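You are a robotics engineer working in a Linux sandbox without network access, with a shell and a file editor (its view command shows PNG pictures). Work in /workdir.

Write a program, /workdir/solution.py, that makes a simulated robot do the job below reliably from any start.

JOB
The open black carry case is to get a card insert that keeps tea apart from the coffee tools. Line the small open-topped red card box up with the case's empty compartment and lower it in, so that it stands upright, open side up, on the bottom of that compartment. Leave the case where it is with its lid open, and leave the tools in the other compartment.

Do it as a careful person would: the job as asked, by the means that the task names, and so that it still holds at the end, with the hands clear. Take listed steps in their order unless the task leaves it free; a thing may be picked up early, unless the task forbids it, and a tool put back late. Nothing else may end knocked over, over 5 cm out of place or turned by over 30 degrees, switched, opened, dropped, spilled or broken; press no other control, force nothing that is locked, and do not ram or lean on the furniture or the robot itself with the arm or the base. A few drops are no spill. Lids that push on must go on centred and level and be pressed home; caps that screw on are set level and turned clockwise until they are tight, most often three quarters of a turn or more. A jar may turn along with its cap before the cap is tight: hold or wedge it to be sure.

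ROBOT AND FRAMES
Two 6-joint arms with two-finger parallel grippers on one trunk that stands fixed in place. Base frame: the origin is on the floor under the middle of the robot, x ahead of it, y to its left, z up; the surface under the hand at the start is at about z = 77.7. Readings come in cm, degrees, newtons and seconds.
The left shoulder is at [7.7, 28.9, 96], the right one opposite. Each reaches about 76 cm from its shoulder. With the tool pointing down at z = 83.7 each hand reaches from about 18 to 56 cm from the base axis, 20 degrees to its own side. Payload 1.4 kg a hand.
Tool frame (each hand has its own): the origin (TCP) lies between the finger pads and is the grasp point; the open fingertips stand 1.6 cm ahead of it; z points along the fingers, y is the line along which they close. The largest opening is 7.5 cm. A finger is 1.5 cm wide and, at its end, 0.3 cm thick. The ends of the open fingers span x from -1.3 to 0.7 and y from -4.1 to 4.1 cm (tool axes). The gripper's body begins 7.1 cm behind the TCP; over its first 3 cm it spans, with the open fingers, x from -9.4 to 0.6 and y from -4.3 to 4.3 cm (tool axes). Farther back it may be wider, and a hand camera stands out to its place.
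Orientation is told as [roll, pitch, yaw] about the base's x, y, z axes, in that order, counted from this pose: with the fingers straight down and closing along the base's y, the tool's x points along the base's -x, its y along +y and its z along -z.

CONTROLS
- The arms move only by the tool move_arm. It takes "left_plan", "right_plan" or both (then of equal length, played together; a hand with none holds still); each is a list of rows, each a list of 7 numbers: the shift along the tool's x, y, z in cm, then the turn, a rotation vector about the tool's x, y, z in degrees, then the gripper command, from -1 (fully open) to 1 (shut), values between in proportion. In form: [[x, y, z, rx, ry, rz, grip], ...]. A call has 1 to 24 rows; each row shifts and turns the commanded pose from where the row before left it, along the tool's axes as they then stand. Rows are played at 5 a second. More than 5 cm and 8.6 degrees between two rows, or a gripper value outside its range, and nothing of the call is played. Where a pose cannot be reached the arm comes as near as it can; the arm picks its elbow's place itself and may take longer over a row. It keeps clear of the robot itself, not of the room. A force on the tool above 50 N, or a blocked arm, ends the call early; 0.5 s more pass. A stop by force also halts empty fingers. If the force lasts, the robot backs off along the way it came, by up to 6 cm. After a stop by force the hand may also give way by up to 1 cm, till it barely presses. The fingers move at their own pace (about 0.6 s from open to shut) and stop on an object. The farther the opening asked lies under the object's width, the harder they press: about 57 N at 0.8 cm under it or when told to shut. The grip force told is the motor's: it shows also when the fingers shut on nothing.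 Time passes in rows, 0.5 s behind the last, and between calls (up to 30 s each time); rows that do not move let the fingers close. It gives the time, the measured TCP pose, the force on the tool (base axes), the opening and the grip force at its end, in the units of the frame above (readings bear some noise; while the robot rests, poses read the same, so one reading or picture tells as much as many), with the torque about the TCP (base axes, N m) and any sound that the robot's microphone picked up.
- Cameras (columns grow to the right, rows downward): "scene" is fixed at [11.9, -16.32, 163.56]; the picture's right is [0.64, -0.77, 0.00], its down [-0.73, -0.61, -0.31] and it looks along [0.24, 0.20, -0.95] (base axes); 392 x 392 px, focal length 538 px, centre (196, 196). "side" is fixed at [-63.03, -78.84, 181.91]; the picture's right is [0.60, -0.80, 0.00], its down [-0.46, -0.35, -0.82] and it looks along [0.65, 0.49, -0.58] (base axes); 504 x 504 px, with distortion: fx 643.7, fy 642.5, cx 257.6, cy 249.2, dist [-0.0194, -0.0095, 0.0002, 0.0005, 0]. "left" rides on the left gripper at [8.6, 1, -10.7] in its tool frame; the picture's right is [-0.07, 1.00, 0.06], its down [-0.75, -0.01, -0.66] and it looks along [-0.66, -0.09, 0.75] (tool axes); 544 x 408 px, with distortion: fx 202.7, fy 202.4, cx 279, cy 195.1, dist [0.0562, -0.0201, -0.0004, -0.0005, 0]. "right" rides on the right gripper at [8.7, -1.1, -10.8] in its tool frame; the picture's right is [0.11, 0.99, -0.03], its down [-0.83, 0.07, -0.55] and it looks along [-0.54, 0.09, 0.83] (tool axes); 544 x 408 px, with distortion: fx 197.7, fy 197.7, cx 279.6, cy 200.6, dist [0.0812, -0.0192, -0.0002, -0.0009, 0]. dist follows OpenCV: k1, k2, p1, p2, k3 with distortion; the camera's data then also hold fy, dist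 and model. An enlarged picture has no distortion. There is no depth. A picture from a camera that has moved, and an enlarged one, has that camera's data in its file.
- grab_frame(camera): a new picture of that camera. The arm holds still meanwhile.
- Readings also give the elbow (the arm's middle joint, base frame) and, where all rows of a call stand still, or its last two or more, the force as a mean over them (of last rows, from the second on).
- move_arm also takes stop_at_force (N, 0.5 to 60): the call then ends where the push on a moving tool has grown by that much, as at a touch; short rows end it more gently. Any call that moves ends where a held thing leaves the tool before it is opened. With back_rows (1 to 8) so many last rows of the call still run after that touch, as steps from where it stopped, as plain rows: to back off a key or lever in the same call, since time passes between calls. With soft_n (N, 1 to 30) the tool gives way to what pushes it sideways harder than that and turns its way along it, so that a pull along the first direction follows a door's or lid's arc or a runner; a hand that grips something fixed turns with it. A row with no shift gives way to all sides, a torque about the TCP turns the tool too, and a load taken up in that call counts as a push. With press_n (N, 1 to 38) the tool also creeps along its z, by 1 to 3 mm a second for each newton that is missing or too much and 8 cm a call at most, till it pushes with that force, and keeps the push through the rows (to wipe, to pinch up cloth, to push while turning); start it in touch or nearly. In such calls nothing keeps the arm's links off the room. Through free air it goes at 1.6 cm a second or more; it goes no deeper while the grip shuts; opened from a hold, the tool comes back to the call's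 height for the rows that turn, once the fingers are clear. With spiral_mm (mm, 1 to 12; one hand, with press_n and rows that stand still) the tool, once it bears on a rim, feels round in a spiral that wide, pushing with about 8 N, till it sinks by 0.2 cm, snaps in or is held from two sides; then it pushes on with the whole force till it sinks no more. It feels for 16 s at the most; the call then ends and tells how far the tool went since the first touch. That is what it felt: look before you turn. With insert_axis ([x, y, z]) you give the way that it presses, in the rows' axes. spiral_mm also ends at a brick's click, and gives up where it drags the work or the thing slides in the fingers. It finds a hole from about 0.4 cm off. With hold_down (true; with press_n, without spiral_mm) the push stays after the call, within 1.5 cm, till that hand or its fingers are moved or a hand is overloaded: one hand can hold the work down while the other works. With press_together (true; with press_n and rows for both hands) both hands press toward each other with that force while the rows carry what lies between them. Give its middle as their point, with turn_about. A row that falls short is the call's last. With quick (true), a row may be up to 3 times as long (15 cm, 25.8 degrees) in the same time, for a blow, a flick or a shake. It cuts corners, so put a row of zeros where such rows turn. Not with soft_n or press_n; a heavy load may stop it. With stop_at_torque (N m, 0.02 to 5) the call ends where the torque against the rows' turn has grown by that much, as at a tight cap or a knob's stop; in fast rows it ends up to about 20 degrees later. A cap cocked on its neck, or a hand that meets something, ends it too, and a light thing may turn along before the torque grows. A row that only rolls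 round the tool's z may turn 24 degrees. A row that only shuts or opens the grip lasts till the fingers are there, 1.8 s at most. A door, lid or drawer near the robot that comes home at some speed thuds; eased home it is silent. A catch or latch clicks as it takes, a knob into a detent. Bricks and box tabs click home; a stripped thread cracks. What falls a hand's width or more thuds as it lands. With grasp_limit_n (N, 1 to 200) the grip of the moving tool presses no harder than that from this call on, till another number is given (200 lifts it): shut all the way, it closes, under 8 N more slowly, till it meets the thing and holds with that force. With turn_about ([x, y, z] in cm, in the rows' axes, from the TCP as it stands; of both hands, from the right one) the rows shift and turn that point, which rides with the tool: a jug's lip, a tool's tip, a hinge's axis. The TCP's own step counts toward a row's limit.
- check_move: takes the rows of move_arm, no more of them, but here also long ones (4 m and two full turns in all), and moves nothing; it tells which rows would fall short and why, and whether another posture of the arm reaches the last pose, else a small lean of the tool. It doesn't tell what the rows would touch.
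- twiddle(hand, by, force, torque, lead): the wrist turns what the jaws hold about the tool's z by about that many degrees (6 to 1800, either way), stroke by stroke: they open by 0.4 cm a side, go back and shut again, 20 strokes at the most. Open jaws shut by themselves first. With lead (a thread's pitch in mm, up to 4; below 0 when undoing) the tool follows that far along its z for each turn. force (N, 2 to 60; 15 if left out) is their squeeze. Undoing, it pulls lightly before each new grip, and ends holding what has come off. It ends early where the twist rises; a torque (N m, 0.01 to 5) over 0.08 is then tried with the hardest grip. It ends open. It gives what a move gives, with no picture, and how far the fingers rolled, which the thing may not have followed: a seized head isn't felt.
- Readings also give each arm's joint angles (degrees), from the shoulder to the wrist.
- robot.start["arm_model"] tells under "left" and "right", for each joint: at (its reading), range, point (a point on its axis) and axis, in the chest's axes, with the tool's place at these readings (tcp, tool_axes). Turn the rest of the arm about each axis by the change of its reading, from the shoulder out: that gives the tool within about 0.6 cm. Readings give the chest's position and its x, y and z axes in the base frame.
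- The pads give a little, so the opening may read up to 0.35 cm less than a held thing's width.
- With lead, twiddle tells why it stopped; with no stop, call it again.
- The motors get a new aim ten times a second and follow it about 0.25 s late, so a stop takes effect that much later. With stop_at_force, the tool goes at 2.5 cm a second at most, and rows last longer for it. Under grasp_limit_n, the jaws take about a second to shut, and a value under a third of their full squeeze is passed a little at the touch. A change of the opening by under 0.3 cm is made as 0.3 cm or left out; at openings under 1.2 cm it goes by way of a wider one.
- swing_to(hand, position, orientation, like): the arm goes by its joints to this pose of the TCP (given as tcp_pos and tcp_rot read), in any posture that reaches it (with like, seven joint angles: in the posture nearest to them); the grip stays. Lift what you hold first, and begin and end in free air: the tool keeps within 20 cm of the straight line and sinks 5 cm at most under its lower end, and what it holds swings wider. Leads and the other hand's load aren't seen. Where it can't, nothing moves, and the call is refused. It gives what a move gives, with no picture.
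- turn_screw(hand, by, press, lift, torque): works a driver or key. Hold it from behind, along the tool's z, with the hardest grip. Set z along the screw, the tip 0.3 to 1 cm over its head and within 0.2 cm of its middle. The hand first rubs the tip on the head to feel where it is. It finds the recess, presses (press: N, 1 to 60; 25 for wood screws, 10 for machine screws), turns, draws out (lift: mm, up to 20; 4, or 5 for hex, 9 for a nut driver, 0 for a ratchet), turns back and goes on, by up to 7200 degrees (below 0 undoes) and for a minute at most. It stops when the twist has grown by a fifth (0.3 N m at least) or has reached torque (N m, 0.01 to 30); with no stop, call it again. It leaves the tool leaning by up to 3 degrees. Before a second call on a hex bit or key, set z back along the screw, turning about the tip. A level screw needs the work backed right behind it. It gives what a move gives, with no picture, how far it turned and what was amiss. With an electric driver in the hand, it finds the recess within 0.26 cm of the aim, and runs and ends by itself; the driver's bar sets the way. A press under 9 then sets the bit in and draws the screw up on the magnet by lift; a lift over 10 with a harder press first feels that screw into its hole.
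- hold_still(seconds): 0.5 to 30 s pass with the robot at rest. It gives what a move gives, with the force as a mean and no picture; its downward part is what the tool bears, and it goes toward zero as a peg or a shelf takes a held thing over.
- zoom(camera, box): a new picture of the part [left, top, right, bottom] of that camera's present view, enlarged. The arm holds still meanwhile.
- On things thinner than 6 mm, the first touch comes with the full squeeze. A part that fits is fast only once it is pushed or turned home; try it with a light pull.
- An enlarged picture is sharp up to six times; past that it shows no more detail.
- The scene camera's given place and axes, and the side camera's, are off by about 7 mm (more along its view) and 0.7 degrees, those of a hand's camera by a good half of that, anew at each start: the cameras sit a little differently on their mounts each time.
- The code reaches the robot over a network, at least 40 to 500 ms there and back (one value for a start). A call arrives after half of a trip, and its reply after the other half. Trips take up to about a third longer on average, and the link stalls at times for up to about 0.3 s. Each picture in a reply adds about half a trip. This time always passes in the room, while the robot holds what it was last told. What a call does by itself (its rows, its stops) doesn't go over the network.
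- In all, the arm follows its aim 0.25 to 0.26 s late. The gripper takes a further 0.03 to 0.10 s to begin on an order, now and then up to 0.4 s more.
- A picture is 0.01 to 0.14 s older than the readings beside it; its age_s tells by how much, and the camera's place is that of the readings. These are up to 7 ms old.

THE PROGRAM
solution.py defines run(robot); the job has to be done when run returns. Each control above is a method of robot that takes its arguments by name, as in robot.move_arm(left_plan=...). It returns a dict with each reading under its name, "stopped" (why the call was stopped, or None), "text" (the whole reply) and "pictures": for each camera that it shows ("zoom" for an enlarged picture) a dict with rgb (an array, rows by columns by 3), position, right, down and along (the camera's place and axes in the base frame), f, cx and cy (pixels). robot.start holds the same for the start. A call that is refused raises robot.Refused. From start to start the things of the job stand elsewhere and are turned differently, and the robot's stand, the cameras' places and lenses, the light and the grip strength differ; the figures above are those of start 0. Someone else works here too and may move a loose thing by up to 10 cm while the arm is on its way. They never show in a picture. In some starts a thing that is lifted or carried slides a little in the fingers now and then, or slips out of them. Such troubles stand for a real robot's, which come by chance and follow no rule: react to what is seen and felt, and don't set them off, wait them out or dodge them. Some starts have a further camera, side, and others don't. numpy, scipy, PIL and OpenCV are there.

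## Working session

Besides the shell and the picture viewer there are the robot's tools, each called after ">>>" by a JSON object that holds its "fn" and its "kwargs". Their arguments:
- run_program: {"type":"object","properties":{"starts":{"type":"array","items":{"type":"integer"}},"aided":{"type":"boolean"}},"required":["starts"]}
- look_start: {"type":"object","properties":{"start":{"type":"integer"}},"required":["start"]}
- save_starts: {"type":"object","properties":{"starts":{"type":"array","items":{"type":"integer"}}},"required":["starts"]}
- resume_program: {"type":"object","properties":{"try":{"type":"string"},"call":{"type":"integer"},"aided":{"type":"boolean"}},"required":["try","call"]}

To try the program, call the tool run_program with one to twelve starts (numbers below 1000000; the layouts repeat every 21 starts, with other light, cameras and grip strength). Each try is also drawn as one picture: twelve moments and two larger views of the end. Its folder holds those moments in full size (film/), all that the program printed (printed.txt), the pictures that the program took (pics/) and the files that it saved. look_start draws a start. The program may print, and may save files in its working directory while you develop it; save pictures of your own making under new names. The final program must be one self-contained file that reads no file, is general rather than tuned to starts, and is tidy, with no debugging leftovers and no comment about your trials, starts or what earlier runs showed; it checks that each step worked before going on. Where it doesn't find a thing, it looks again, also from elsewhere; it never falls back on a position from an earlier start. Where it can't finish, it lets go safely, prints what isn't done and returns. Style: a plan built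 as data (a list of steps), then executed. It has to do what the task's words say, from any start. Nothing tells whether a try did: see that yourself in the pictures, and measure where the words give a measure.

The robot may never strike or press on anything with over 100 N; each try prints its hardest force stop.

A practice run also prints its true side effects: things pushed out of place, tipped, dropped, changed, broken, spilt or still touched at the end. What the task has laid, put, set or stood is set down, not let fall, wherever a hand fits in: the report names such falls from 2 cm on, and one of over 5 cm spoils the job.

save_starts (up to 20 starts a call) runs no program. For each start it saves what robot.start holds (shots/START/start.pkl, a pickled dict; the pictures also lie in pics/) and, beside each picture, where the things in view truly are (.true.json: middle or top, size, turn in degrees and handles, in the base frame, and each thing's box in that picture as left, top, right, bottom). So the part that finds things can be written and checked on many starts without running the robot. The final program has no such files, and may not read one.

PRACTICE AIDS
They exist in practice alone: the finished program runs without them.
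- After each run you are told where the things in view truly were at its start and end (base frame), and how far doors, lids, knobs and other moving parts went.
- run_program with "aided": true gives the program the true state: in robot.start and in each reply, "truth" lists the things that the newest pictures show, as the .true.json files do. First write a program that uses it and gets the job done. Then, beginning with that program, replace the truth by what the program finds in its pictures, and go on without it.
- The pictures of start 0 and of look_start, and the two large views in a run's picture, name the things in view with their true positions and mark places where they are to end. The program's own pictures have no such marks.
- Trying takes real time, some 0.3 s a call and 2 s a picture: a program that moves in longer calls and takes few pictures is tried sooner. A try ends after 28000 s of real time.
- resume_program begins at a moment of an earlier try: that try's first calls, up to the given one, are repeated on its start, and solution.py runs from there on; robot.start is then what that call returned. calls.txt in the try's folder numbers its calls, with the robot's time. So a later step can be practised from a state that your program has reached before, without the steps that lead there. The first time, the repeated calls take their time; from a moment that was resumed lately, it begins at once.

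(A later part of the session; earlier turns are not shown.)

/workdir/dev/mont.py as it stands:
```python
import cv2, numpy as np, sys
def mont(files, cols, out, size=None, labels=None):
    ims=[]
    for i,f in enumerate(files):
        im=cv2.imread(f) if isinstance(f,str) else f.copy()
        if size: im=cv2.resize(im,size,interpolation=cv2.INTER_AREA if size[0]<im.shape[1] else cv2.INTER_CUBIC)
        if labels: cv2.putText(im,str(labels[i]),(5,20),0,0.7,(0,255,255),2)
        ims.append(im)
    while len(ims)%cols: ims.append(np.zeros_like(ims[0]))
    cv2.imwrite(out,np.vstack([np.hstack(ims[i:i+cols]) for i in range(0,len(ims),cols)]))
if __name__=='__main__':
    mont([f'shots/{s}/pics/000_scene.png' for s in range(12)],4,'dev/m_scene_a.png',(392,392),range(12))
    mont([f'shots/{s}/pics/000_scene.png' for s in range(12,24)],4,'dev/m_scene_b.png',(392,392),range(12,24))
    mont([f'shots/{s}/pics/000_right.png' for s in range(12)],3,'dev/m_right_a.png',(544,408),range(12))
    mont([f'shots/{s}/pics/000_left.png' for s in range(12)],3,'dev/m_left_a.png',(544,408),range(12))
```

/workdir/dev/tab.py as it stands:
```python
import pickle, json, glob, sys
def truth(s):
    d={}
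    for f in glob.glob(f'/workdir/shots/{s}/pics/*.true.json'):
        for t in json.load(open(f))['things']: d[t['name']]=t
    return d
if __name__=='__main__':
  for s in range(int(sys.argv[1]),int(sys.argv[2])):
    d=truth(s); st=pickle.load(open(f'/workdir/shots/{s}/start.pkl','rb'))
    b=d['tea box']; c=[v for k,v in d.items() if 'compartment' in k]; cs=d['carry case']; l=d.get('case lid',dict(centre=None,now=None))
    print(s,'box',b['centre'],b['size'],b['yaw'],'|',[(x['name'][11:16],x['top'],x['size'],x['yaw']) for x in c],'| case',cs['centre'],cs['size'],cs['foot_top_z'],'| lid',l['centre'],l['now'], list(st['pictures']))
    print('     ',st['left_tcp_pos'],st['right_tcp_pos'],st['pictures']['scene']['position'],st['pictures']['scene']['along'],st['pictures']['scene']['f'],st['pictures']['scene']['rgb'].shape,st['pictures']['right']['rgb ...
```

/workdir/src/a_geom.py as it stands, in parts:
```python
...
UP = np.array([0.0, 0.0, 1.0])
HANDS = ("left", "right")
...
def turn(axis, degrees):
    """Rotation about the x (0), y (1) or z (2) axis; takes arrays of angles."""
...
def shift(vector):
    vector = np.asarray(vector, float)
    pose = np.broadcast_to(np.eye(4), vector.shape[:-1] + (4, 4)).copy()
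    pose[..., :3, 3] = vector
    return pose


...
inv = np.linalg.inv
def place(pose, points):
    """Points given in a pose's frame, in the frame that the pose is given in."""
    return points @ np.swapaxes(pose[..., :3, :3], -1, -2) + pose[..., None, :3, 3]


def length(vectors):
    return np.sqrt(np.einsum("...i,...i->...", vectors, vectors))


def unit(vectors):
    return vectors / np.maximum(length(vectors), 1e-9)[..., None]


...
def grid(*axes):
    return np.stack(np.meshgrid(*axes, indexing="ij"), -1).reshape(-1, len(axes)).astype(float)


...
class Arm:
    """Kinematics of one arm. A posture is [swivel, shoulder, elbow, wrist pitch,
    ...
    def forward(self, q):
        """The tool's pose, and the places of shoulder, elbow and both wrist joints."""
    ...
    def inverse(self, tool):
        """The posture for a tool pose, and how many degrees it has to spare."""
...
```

View /workdir/dev/t.png

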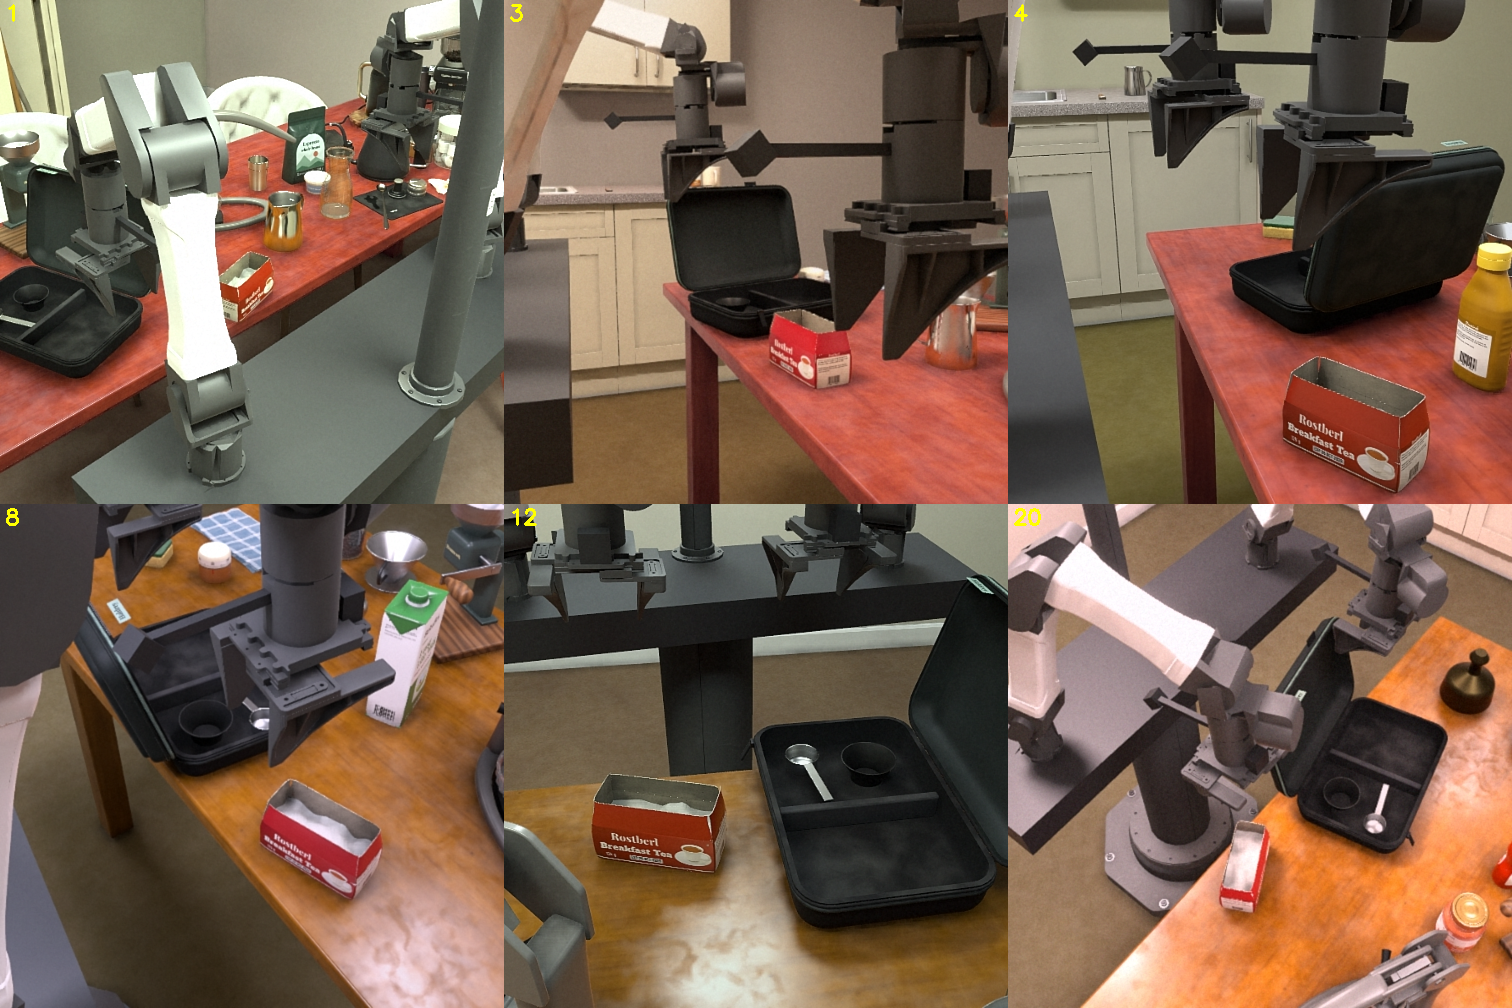

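```bash
cd /workdir; cat > dev/ov1.py <<'E'
import pickle,sys
sys.path.insert(0,'/workdir/src');sys.path.insert(0,'/workdir/dev')
from a_geom import *
from tab import truth
from mont import mont
def proj(p,X):
    d=np.array(X)-p['position']; z=d@p['along']; x=d@p['right']/z; y=d@p['down']/z
    if 'dist' in p:
        r=x*x+y*y; k=1+p['dist'][0]*r+p['dist'][1]*r*r; x=x*k;y=y*k
    return np.stack([p['cx']+p['f']*x,p['cy']+p.get('fy',p['f'])*y],-1),z
def tool_spheres(w,cam):
    S=[]
    for s in (-1,1):
        S+=[(-.3,s*(w/2+.1),.8,.8),(-.4,s*(w/2+.4),-.8,1.0),(-.7,s*(w/2+.7),-2.8,1.4),(-1.2,s*(w/2+1.1),-5.4,2.1),(-4.4,s*(w/2+1.1),-6,1.9),(-7.6,s*(w/2+1.1),-6.6,1.7)]
        S+=[(-1.6,s*2.4,-8.6,2.4),(-7.2,s*2.4,-8.6,2.4)]
    S+=[(-4.4,0,-11,3.3),(-4.4,0,-14,3.3),(-8,0,-10.8,2),(-10,0,-16.6,3.4),(1.5,0,-11.4,1.5),(5,0,-11.4,1.5),(cam[0]+.6,cam[1],cam[2]-.8,1.9)]
    return np.array(S)
ims=[]
for s in (3,4,20,0):
    st=pickle.load(open(f'/workdir/shots/{s}/start.pkl','rb')); p=st['pictures']['side']; K=1.6
    im=cv2.resize(p['rgb'][...,::-1],None,fx=K,fy=K,interpolation=cv2.INTER_CUBIC); im=(255*(im/255.)**.7).astype(np.uint8)
    def line(A,B,c):
        uv,z=proj(p,np.linspace(A,B,12)); 
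        for i in range(11):
            if z[i]>5 and z[i+1]>5 and np.abs(uv[i:i+2]).max()<900: cv2.line(im,tuple((uv[i]*K).astype(int)),tuple((uv[i+1]*K).astype(int)),c,1,cv2.LINE_AA)
    def wire(T,lo,hi,c):
        P=place(T,grid(*zip(lo,hi)))
        for i in range(8):
            for b in (1,2,4):
                if not i&b: line(P[i],P[i|b],c)
    for h in HANDS:
        a=Arm(h,st); T=shift(st[h+'_tcp_pos']); T[:3,:3]=Rotation.from_euler('xyz',st[h+'_tcp_rot'],degrees=True).as_matrix()@np.diag([-1,1,-1])
        q,sp=a.inverse(T); J=a.forward(q)[1]
        cam=place(inv(T),st['pictures'][h]['position'][None])[0]
        S=tool_spheres(7.5,cam); C=list(place(T,S[:,:3])); R=list(S[:,3])
        f=unit(J[2]-J[1]); n=np.cross(f,np.cross(UP,f)); n=unit(n)
        K0=J[1]+6*(n*.971+f*.238)
        for t in np.linspace(0,1,7): C.append(K0+(J[2]-K0)*t); R.append(3.4)
        for t in np.linspace(0,1,4): C.append(J[0]+(J[1]-J[0])*t); R.append(4)
        C+= [J[2],(J[2]+J[3])/2,J[3]]; R+=[4.2,4.2,3.6]
        uv,z=proj(p,np.array(C))
        for c,zz,r in zip(uv,z,R):
            if zz>5 and np.abs(c).max()<700: cv2.circle(im,tuple((c*K).astype(int)),int(r*p['f']/zz*K),(0,255,255),1,cv2.LINE_AA)
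    wire(np.eye(4),(-10,-38,84),(15,38,89.2),(255,255,0))
    d=truth(s); c=d['carry case']; sc=c['size'][0]/31; T=shift([*c['centre'][:2],c['foot_top_z'][0]])@turn(2,c['yaw'])@np.diag([sc,sc,sc,1])
    wire(T,(-15.5,-10.5,0),(15.5,10.5,5.1),(0,255,0))
    wire(T@shift([0,10.6,5.2])@turn(0,-15),(-15.5,0,0),(15.5,3.8,21.2),(255,0,255))
    ims.append(im)
mont(ims,2,'/workdir/dev/t.png')
E
python3 dev/ov1.py
```

```text
(no output)
```

View /workdir/dev/t.png

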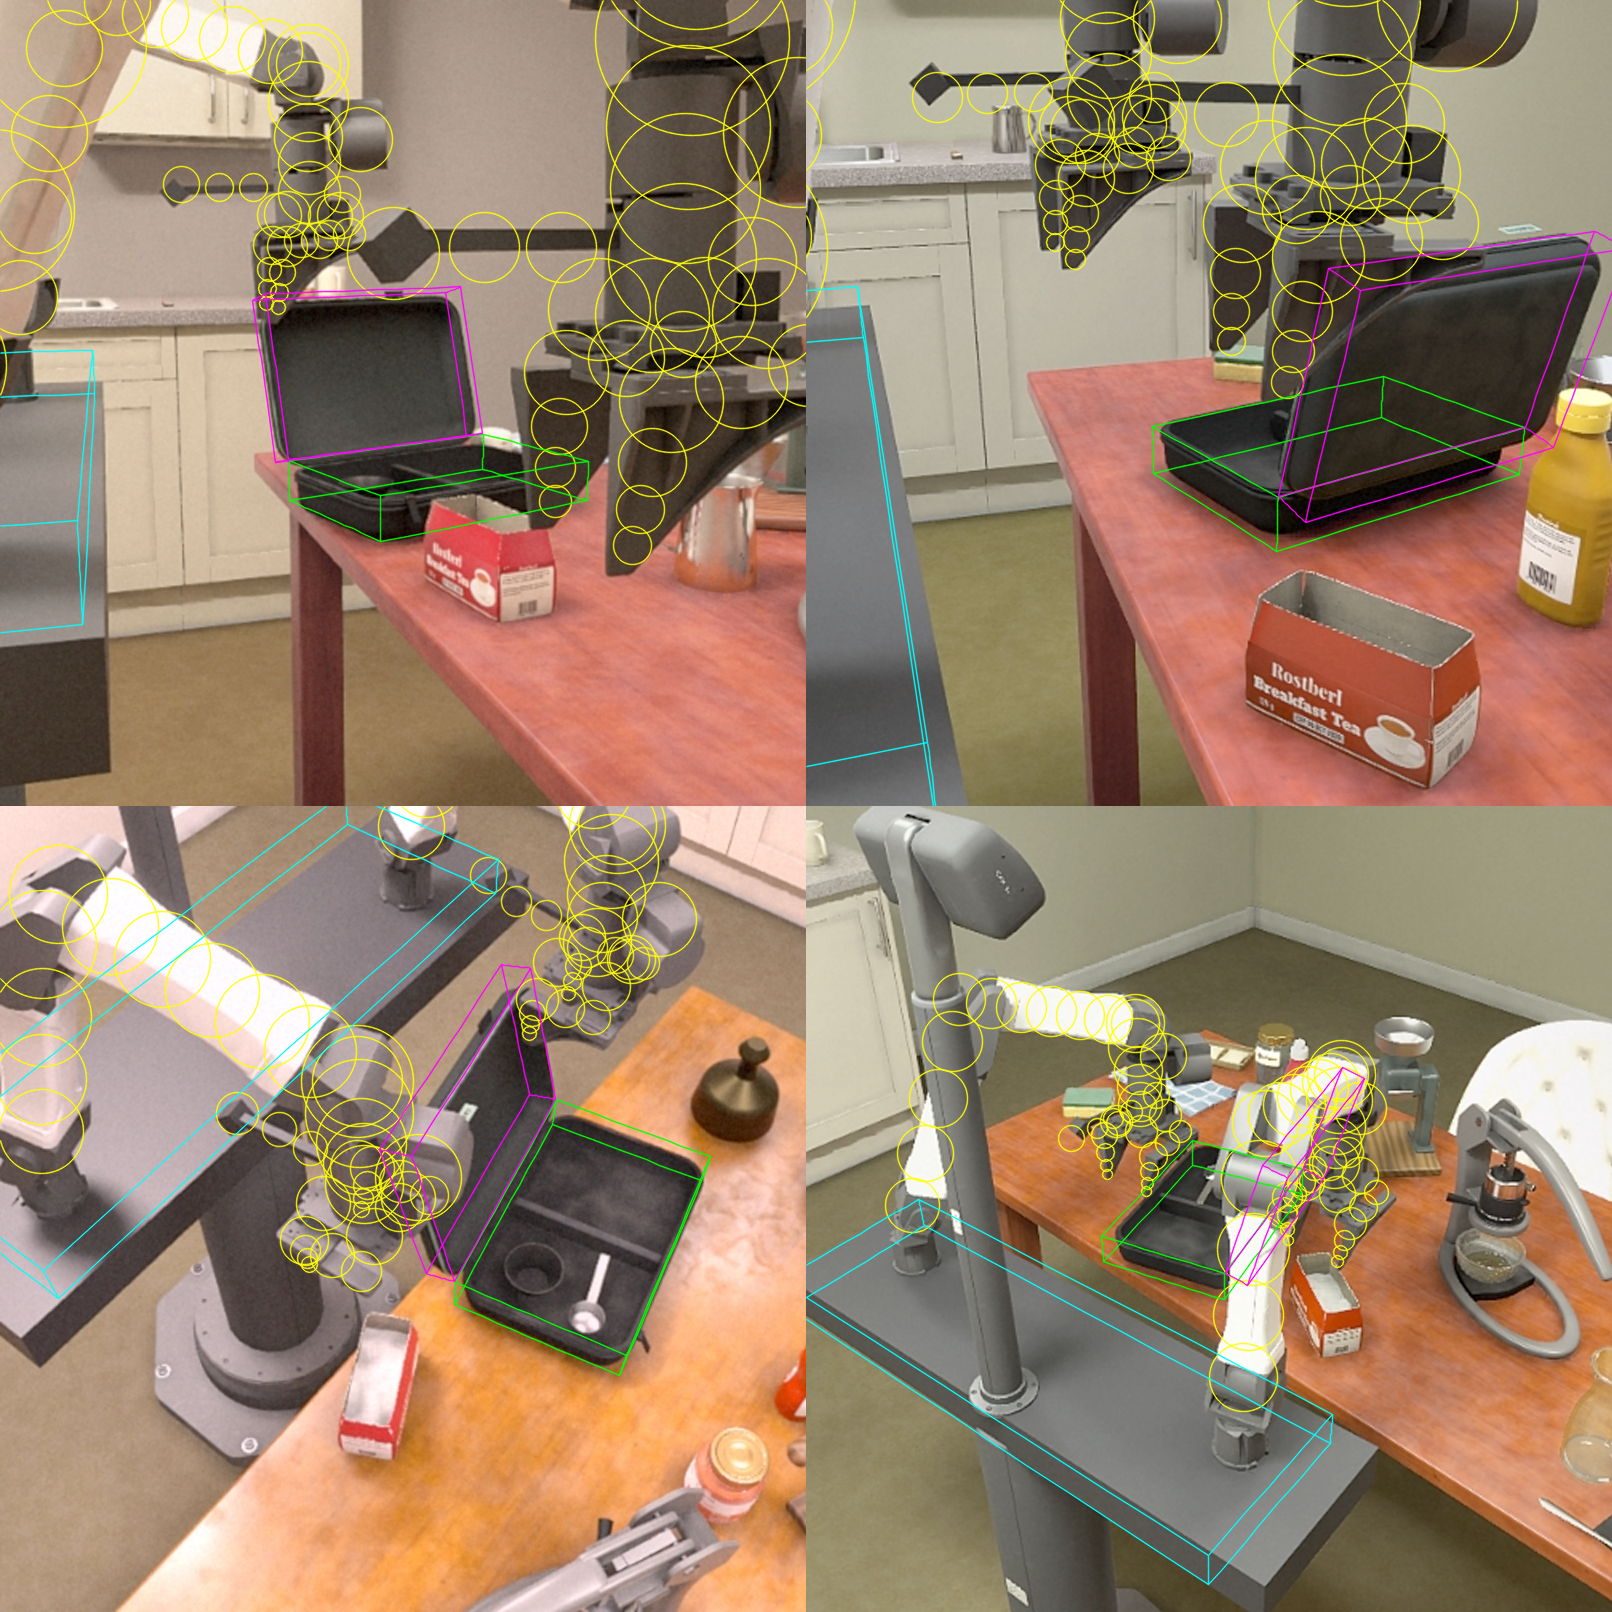

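```bash
cd /workdir; cat > dev/feas.py <<'E'
import pickle,sys,time
sys.path.insert(0,'/workdir/src');sys.path.insert(0,'/workdir/dev')
from a_geom import *
from tab import truth
np.set_printoptions(precision=1,suppress=True,linewidth=200)
def tool_spheres(w,cam):
    S=[]
    for s in (-1,1):
        S+=[(-.7,s*(w/2+.7),-2.8,1.4),(-1.2,s*(w/2+1.1),-5.4,2.1),(-4.4,s*(w/2+1.1),-6,1.9),(-7.6,s*(w/2+1.1),-6.6,1.7)]
        S+=[(-1.6,s*2.4,-8.6,2.4),(-7.2,s*2.4,-8.6,2.4)]
    S+=[(-4.4,0,-11,3.3),(-4.4,0,-14,3.3),(-8,0,-10.8,2),(1.5,0,-11.4,1.5),(5,0,-11.4,1.5),(cam[0]+.6,cam[1],cam[2]-.8,1.9)]
    return np.array(S)
def spheres(a,q,w):
    T,J=a.forward(q); S=tool_spheres(w,(8.4,0,-10.5))
    f=unit(J[:,2]-J[:,1]); side=turn(2,q[:,0])[:,:3,1]; n=np.cross(f,side); K=J[:,1]+6*(n*.971+f*.238)
    out=np.cross(unit(J[:,3]-J[:,2]),side)
    C=[K+(J[:,2]-K)*t for t in np.linspace(0,.85,6)]+[J[:,0]+(J[:,1]-J[:,0])*t for t in (.6,.8,1)]+[J[:,2],(J[:,2]+J[:,3])/2,J[:,3],J[:,3]+5.6*out]
    return np.concatenate([place(T,S[:,:3]),np.stack(C,1)],1), np.r_[S[:,3],[3.2]*6,[3.8]*3,4.2,4.2,3.6,3.4]
def slab(P,half,r):
    d=np.abs(P)-half; e=d[...,:2]+r
    f=length(np.maximum(e,0))+np.minimum(e.max(-1),0)-r
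    return np.hypot(np.maximum(f,0),np.maximum(d[...,2],0))+np.minimum(np.maximum(f,d[...,2]),0)
def clear(P,R,C,s):
    tray=slab(place(inv(C@shift([0,0,2.55*s])),P),np.array([15.5,10.5,2.55])*s,3)-R
    L=C@shift([0,10.6*s,5.2*s])@turn(0,75)@shift([0,10.6*s,-1.8*s])
    lid=slab(place(inv(L),P),np.array([15.5,10.6,1.8])*s,3)-R
    return np.minimum(np.minimum(tray,P[...,2]-R-C[2,3]).min(-1)+3,lid.min(-1))
def grasps(s):
    G=[];N=[]
    for wall in (0,1):
        for side in (-1,1):
            for tilt in range(-20,61,5):
                for u in ((0,) if wall==0 else (-4,0,4)):
                    half=(7,3.3)[wall]*s-.2
                    G.append(turn(2,(90,0)[wall])@shift([u,side*half,7.8*s-1.2])@turn(1,180-tilt)); N.append((wall,side,tilt,u))
    return np.array(G),np.array(N)
for k in range(21):
    st=pickle.load(open(f'/workdir/shots/{k}/start.pkl','rb')); d=truth(k); c=d['carry case']; b=d['tea box']; s=c['size'][0]/31
    C=shift([*c['centre'][:2],c['foot_top_z'][0]])@turn(2,c['yaw']); B=shift([*b['centre'][:2],b['foot_top_z'][0]])@turn(2,b['yaw'])
    Go=C@shift([7.8*s,0,.8*s])@turn(2,90); G,N=grasps(s); txt=''
    for h in HANDS:
        a=Arm(h,st); res=[]
        for X in (B,Go):
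            best=[]
            for flip in (0,180):
                m=[]
                for up in (0,7):
                    q,sp=a.inverse(shift([0,0,up])@X@turn(2,flip)@G)
                    m.append(np.minimum(np.where(sp>4,sp,sp-8),clear(*spheres(a,q,3.5),C,s)))
                best.append(np.min(m,0))
            res.append(np.max(best,0))
        m=np.minimum(*res)
        for wall in (0,1):
            sc=np.minimum(m,5)-.03*np.abs(N[:,2])-100*(N[:,0]!=wall); i=sc.argmax()
            txt+=' | %s %-17s %5.1f %5.1f'%(h[0],N[i],res[0][i],res[1][i]) if m[i]>0 else ' | %s %29s'%(h[0],'-')
    print('%2d'%k,txt)
E
python3 dev/feas.py
```

```text
 0  | l [ 0 -1 50  0]       5.7   0.7 | l                             - | r [ 0 -1  5  0]       7.8   0.9 | r [ 1 -1 35  4]       0.6   0.8
 1  | l [ 0  1 20  0]       5.2   6.6 | l [ 1 -1  5 -4]      10.1   6.6 | r [ 0 -1 50  0]       7.8   0.4 | r                             -
 2  | l [ 0 -1 55  0]       6.4   2.3 | l [ 1 -1  5 -4]      10.6   6.6 | r [ 0  1 35  0]      10.5   5.7 | r [ 1 -1 30 -4]      10.6   5.5
 3  | l [ 0 -1 50  0]       7.7   3.6 | l [ 1 -1 30  4]      10.6   0.6 | r                             - | r                             -
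 4  | l                             - | l [ 1 -1 30 -4]      10.6   6.5 | r [ 0  1 60  0]       5.2   5.8 | r                             -
 5  | l [ 0 -1 30  0]       7.7   6.5 | l                             - | r                             - | r                             -
 6  | l [ 0 -1  0  0]      10.5   6.5 | l [ 1  1  0 -4]       9.9   5.2 | r [ 0  1 40  0]      10.0   6.3 | r [ 1 -1 50 -4]       7.5   6.0
 7  | l [ 0 -1 40  0]       9.6   6.1 | l [ 1  1 -5  4]       5.3   5.8 | r                             - | r [ 1 -1 35 -4]      10.5   6.4
 8  | l [ 0 -1 -5  0]       8.5   6.4 | l                             - | r [ 0  1 45  0]       8.3   0.3 | r                             -
 9  | l [ 0 -1 45  0]       8.7   4.8 | l [ 1 -1 10 -4]       8.7   6.5 | r [ 0  1 10  0]       5.9   6.5 | r [ 1 -1 10 -4]      10.5   6.5
10  | l                             - | l [ 1  1 35 -4]       9.3   6.7 | r [ 0  1 25  0]      11.3   6.8 | r [ 1 -1 20 -4]      11.3   6.9
11  | l [ 0  1 40  0]       6.7   0.5 | l [ 1 -1 25 -4]       8.0   6.6 | r [ 0  1 45  0]       6.6   6.3 | r [ 1 -1 30 -4]      10.7   6.6
12  | l [ 0 -1 50  0]       6.0   3.7 | l                             - | r [ 0 -1 45  0]       9.1   4.9 | r [ 1  1 55 -4]       6.6   6.0
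13  | l [ 0 -1  0  0]       7.3   6.5 | l [ 1 -1  5 -4]      10.5   6.5 | r [ 0  1 15  0]       7.1   6.5 | r [ 1 -1 10 -4]      10.4   6.5
14  | l [ 0 -1 35  0]      10.6   6.5 | l [  1   1 -20  -4]   8.4   3.4 | r                             - | r                             -
15  | l [ 0 -1  0  0]       7.3   6.8 | l [ 1 -1 15 -4]      10.0   6.9 | r [ 0  1 30  0]      10.8   6.8 | r [ 1 -1 35 -4]      11.2   6.7
16  | l                             - | l [ 1  1 35 -4]      11.2   6.7 | r [ 0  1 60  0]       5.9   6.0 | r                             -
17  | l [ 0 -1 10  0]       9.2   6.9 | l [ 1  1  0 -4]       9.2   6.9 | r                             - | r                             -
18  | l [ 0 -1 15  0]      10.5   6.5 | l [ 1  1  0 -4]      10.4   6.5 | r [ 0 -1 45  0]       8.8   4.8 | r [ 1  1 50 -4]       4.2   5.7
19  | l [ 0  1 50  0]       3.0   0.6 | l                             - | r                             - | r                             -
20  | l                             - | l                             - | r [ 0  1 30  0]       1.9   0.5 | r                             -
```

```bash
cd /workdir; python3 - <<'E'
src=open('dev/feas.py').read().split('for k in range(21)')[0]
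exec(src)
def marg(a,X,G,C,s):
    best=[]
    for flip in (0,180):
        m=[]
        for up in (0,7):
            q,sp=a.inverse(shift([0,0,up])@X@turn(2,flip)@G)
            m.append(np.minimum(np.where(sp>4,sp,sp-8),clear(*spheres(a,q,3.5),C,s)))
        best.append(np.min(m,0))
    return np.max(best,0)
for k in (0,19,20,3,12):
    st=pickle.load(open(f'/workdir/shots/{k}/start.pkl','rb')); d=truth(k); c=d['carry case']; b=d['tea box']; s=c['size'][0]/31
    C=shift([*c['centre'][:2],c['foot_top_z'][0]])@turn(2,c['yaw']); B=shift([*b['centre'][:2],b['foot_top_z'][0]])@turn(2,b['yaw'])
    G,N=grasps(s)
    for h in HANDS:
        a=Arm(h,st)
        for off in (-1.5,1.5,0):
            mp=marg(a,C@shift([7.8*s+off,0,.8*s])@turn(2,90),G,C,s)
            i=(np.minimum(mp,5)-.03*np.abs(N[:,2])).argmax(); print(k,h,off,'best place',N[i],round(mp[i],1),end='; ')
        print()
        ok=mp>2.5
        if ok.any() and k in (0,19,20):
            for dx in (12,8,4,0):
                print('    dx',dx,[ '%4.1f'%max(np.minimum(mp[ok],marg(a,shift([dx,dy,0])@B@turn(2,yw),G[ok],C,s)).max() for yw in range(0,180,20)) for dy in (6,3,0,-3)])
E
```

```text
0 left -1.5 best place [0 1 0 0] 6.8; 0 left 1.5 best place [0 1 0 0] 6.8; 0 left 0 best place [0 1 0 0] 6.8; 
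    dx 12 ['-2.2', '-3.6', '-1.7', '-4.5']
    dx 8 ['-1.6', ' 0.4', ' 0.5', ' 2.5']
    dx 4 ['-1.5', ' 0.9', ' 2.1', ' 3.8']
    dx 0 [' 1.7', ' 2.5', ' 4.8', ' 5.3']
0 right -1.5 best place [ 0  1 30  0] 6.8; 0 right 1.5 best place [ 1  1 10  4] 4.6; 0 right 0 best place [ 0  1 30  0] 6.8; 
    dx 12 [' 2.8', ' 4.8', ' 5.9', ' 6.7']
    dx 8 [' 2.1', ' 4.1', ' 5.2', ' 6.4']
    dx 4 [' 1.3', ' 3.3', ' 5.6', ' 6.3']
    dx 0 [' 1.3', ' 3.3', ' 5.8', ' 6.3']
19 left -1.5 best place [ 0 -1 60  0] 1.4; 19 left 1.5 best place [ 0  1 50  0] 0.6; 19 left 0 best place [ 0  1 45  0] 0.7; 
19 right -1.5 best place [ 0 -1 60  0] 1.4; 19 right 1.5 best place [ 0 -1 60  0] -25.7; 19 right 0 best place [ 0 -1 60  0] -9.6; 
20 left -1.5 best place [ 0 -1 -5  0] 5.5; 20 left 1.5 best place [ 0 -1  0  0] 6.5; 20 left 0 best place [ 0 -1  0  0] 5.6; 
    dx 12 [' 3.5', ' 2.6', ' 0.6', '-23.4']
    dx 8 [' 4.0', ' 2.8', ' 1.5', '-0.8']
    dx 4 [' 4.0', ' 1.5', ' 1.7', ' 0.4']
    dx 0 [' 2.8', ' 1.9', ' 1.7', ' 4.6']
20 right -1.5 best place [ 0  1 25  0] 0.5; 20 right 1.5 best place [ 0  1 35  0] 0.4; 20 right 0 best place [ 0  1 30  0] 0.5; 
3 left -1.5 best place [ 1  1  0 -4] 6.0; 3 left 1.5 best place [ 0 -1 35  0] 6.4; 3 left 0 best place [  1   1 -10  -4] 5.1; 
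3 right -1.5 best place [ 0 -1 60  0] -37.6; 3 right 1.5 best place [ 0 -1 60  0] -45.4; 3 right 0 best place [ 0 -1 60  0] -41.5; 
12 left -1.5 best place [ 0 -1 40  0] 6.2; 12 left 1.5 best place [ 0 -1 45  0] 4.9; 12 left 0 best place [ 0 -1 40  0] 6.2; 
12 right -1.5 best place [ 0 -1 45  0] 4.9; 12 right 1.5 best place [ 1  1 60 -4] 5.8; 12 right 0 best place [ 0 -1 45  0] 4.9; 
```

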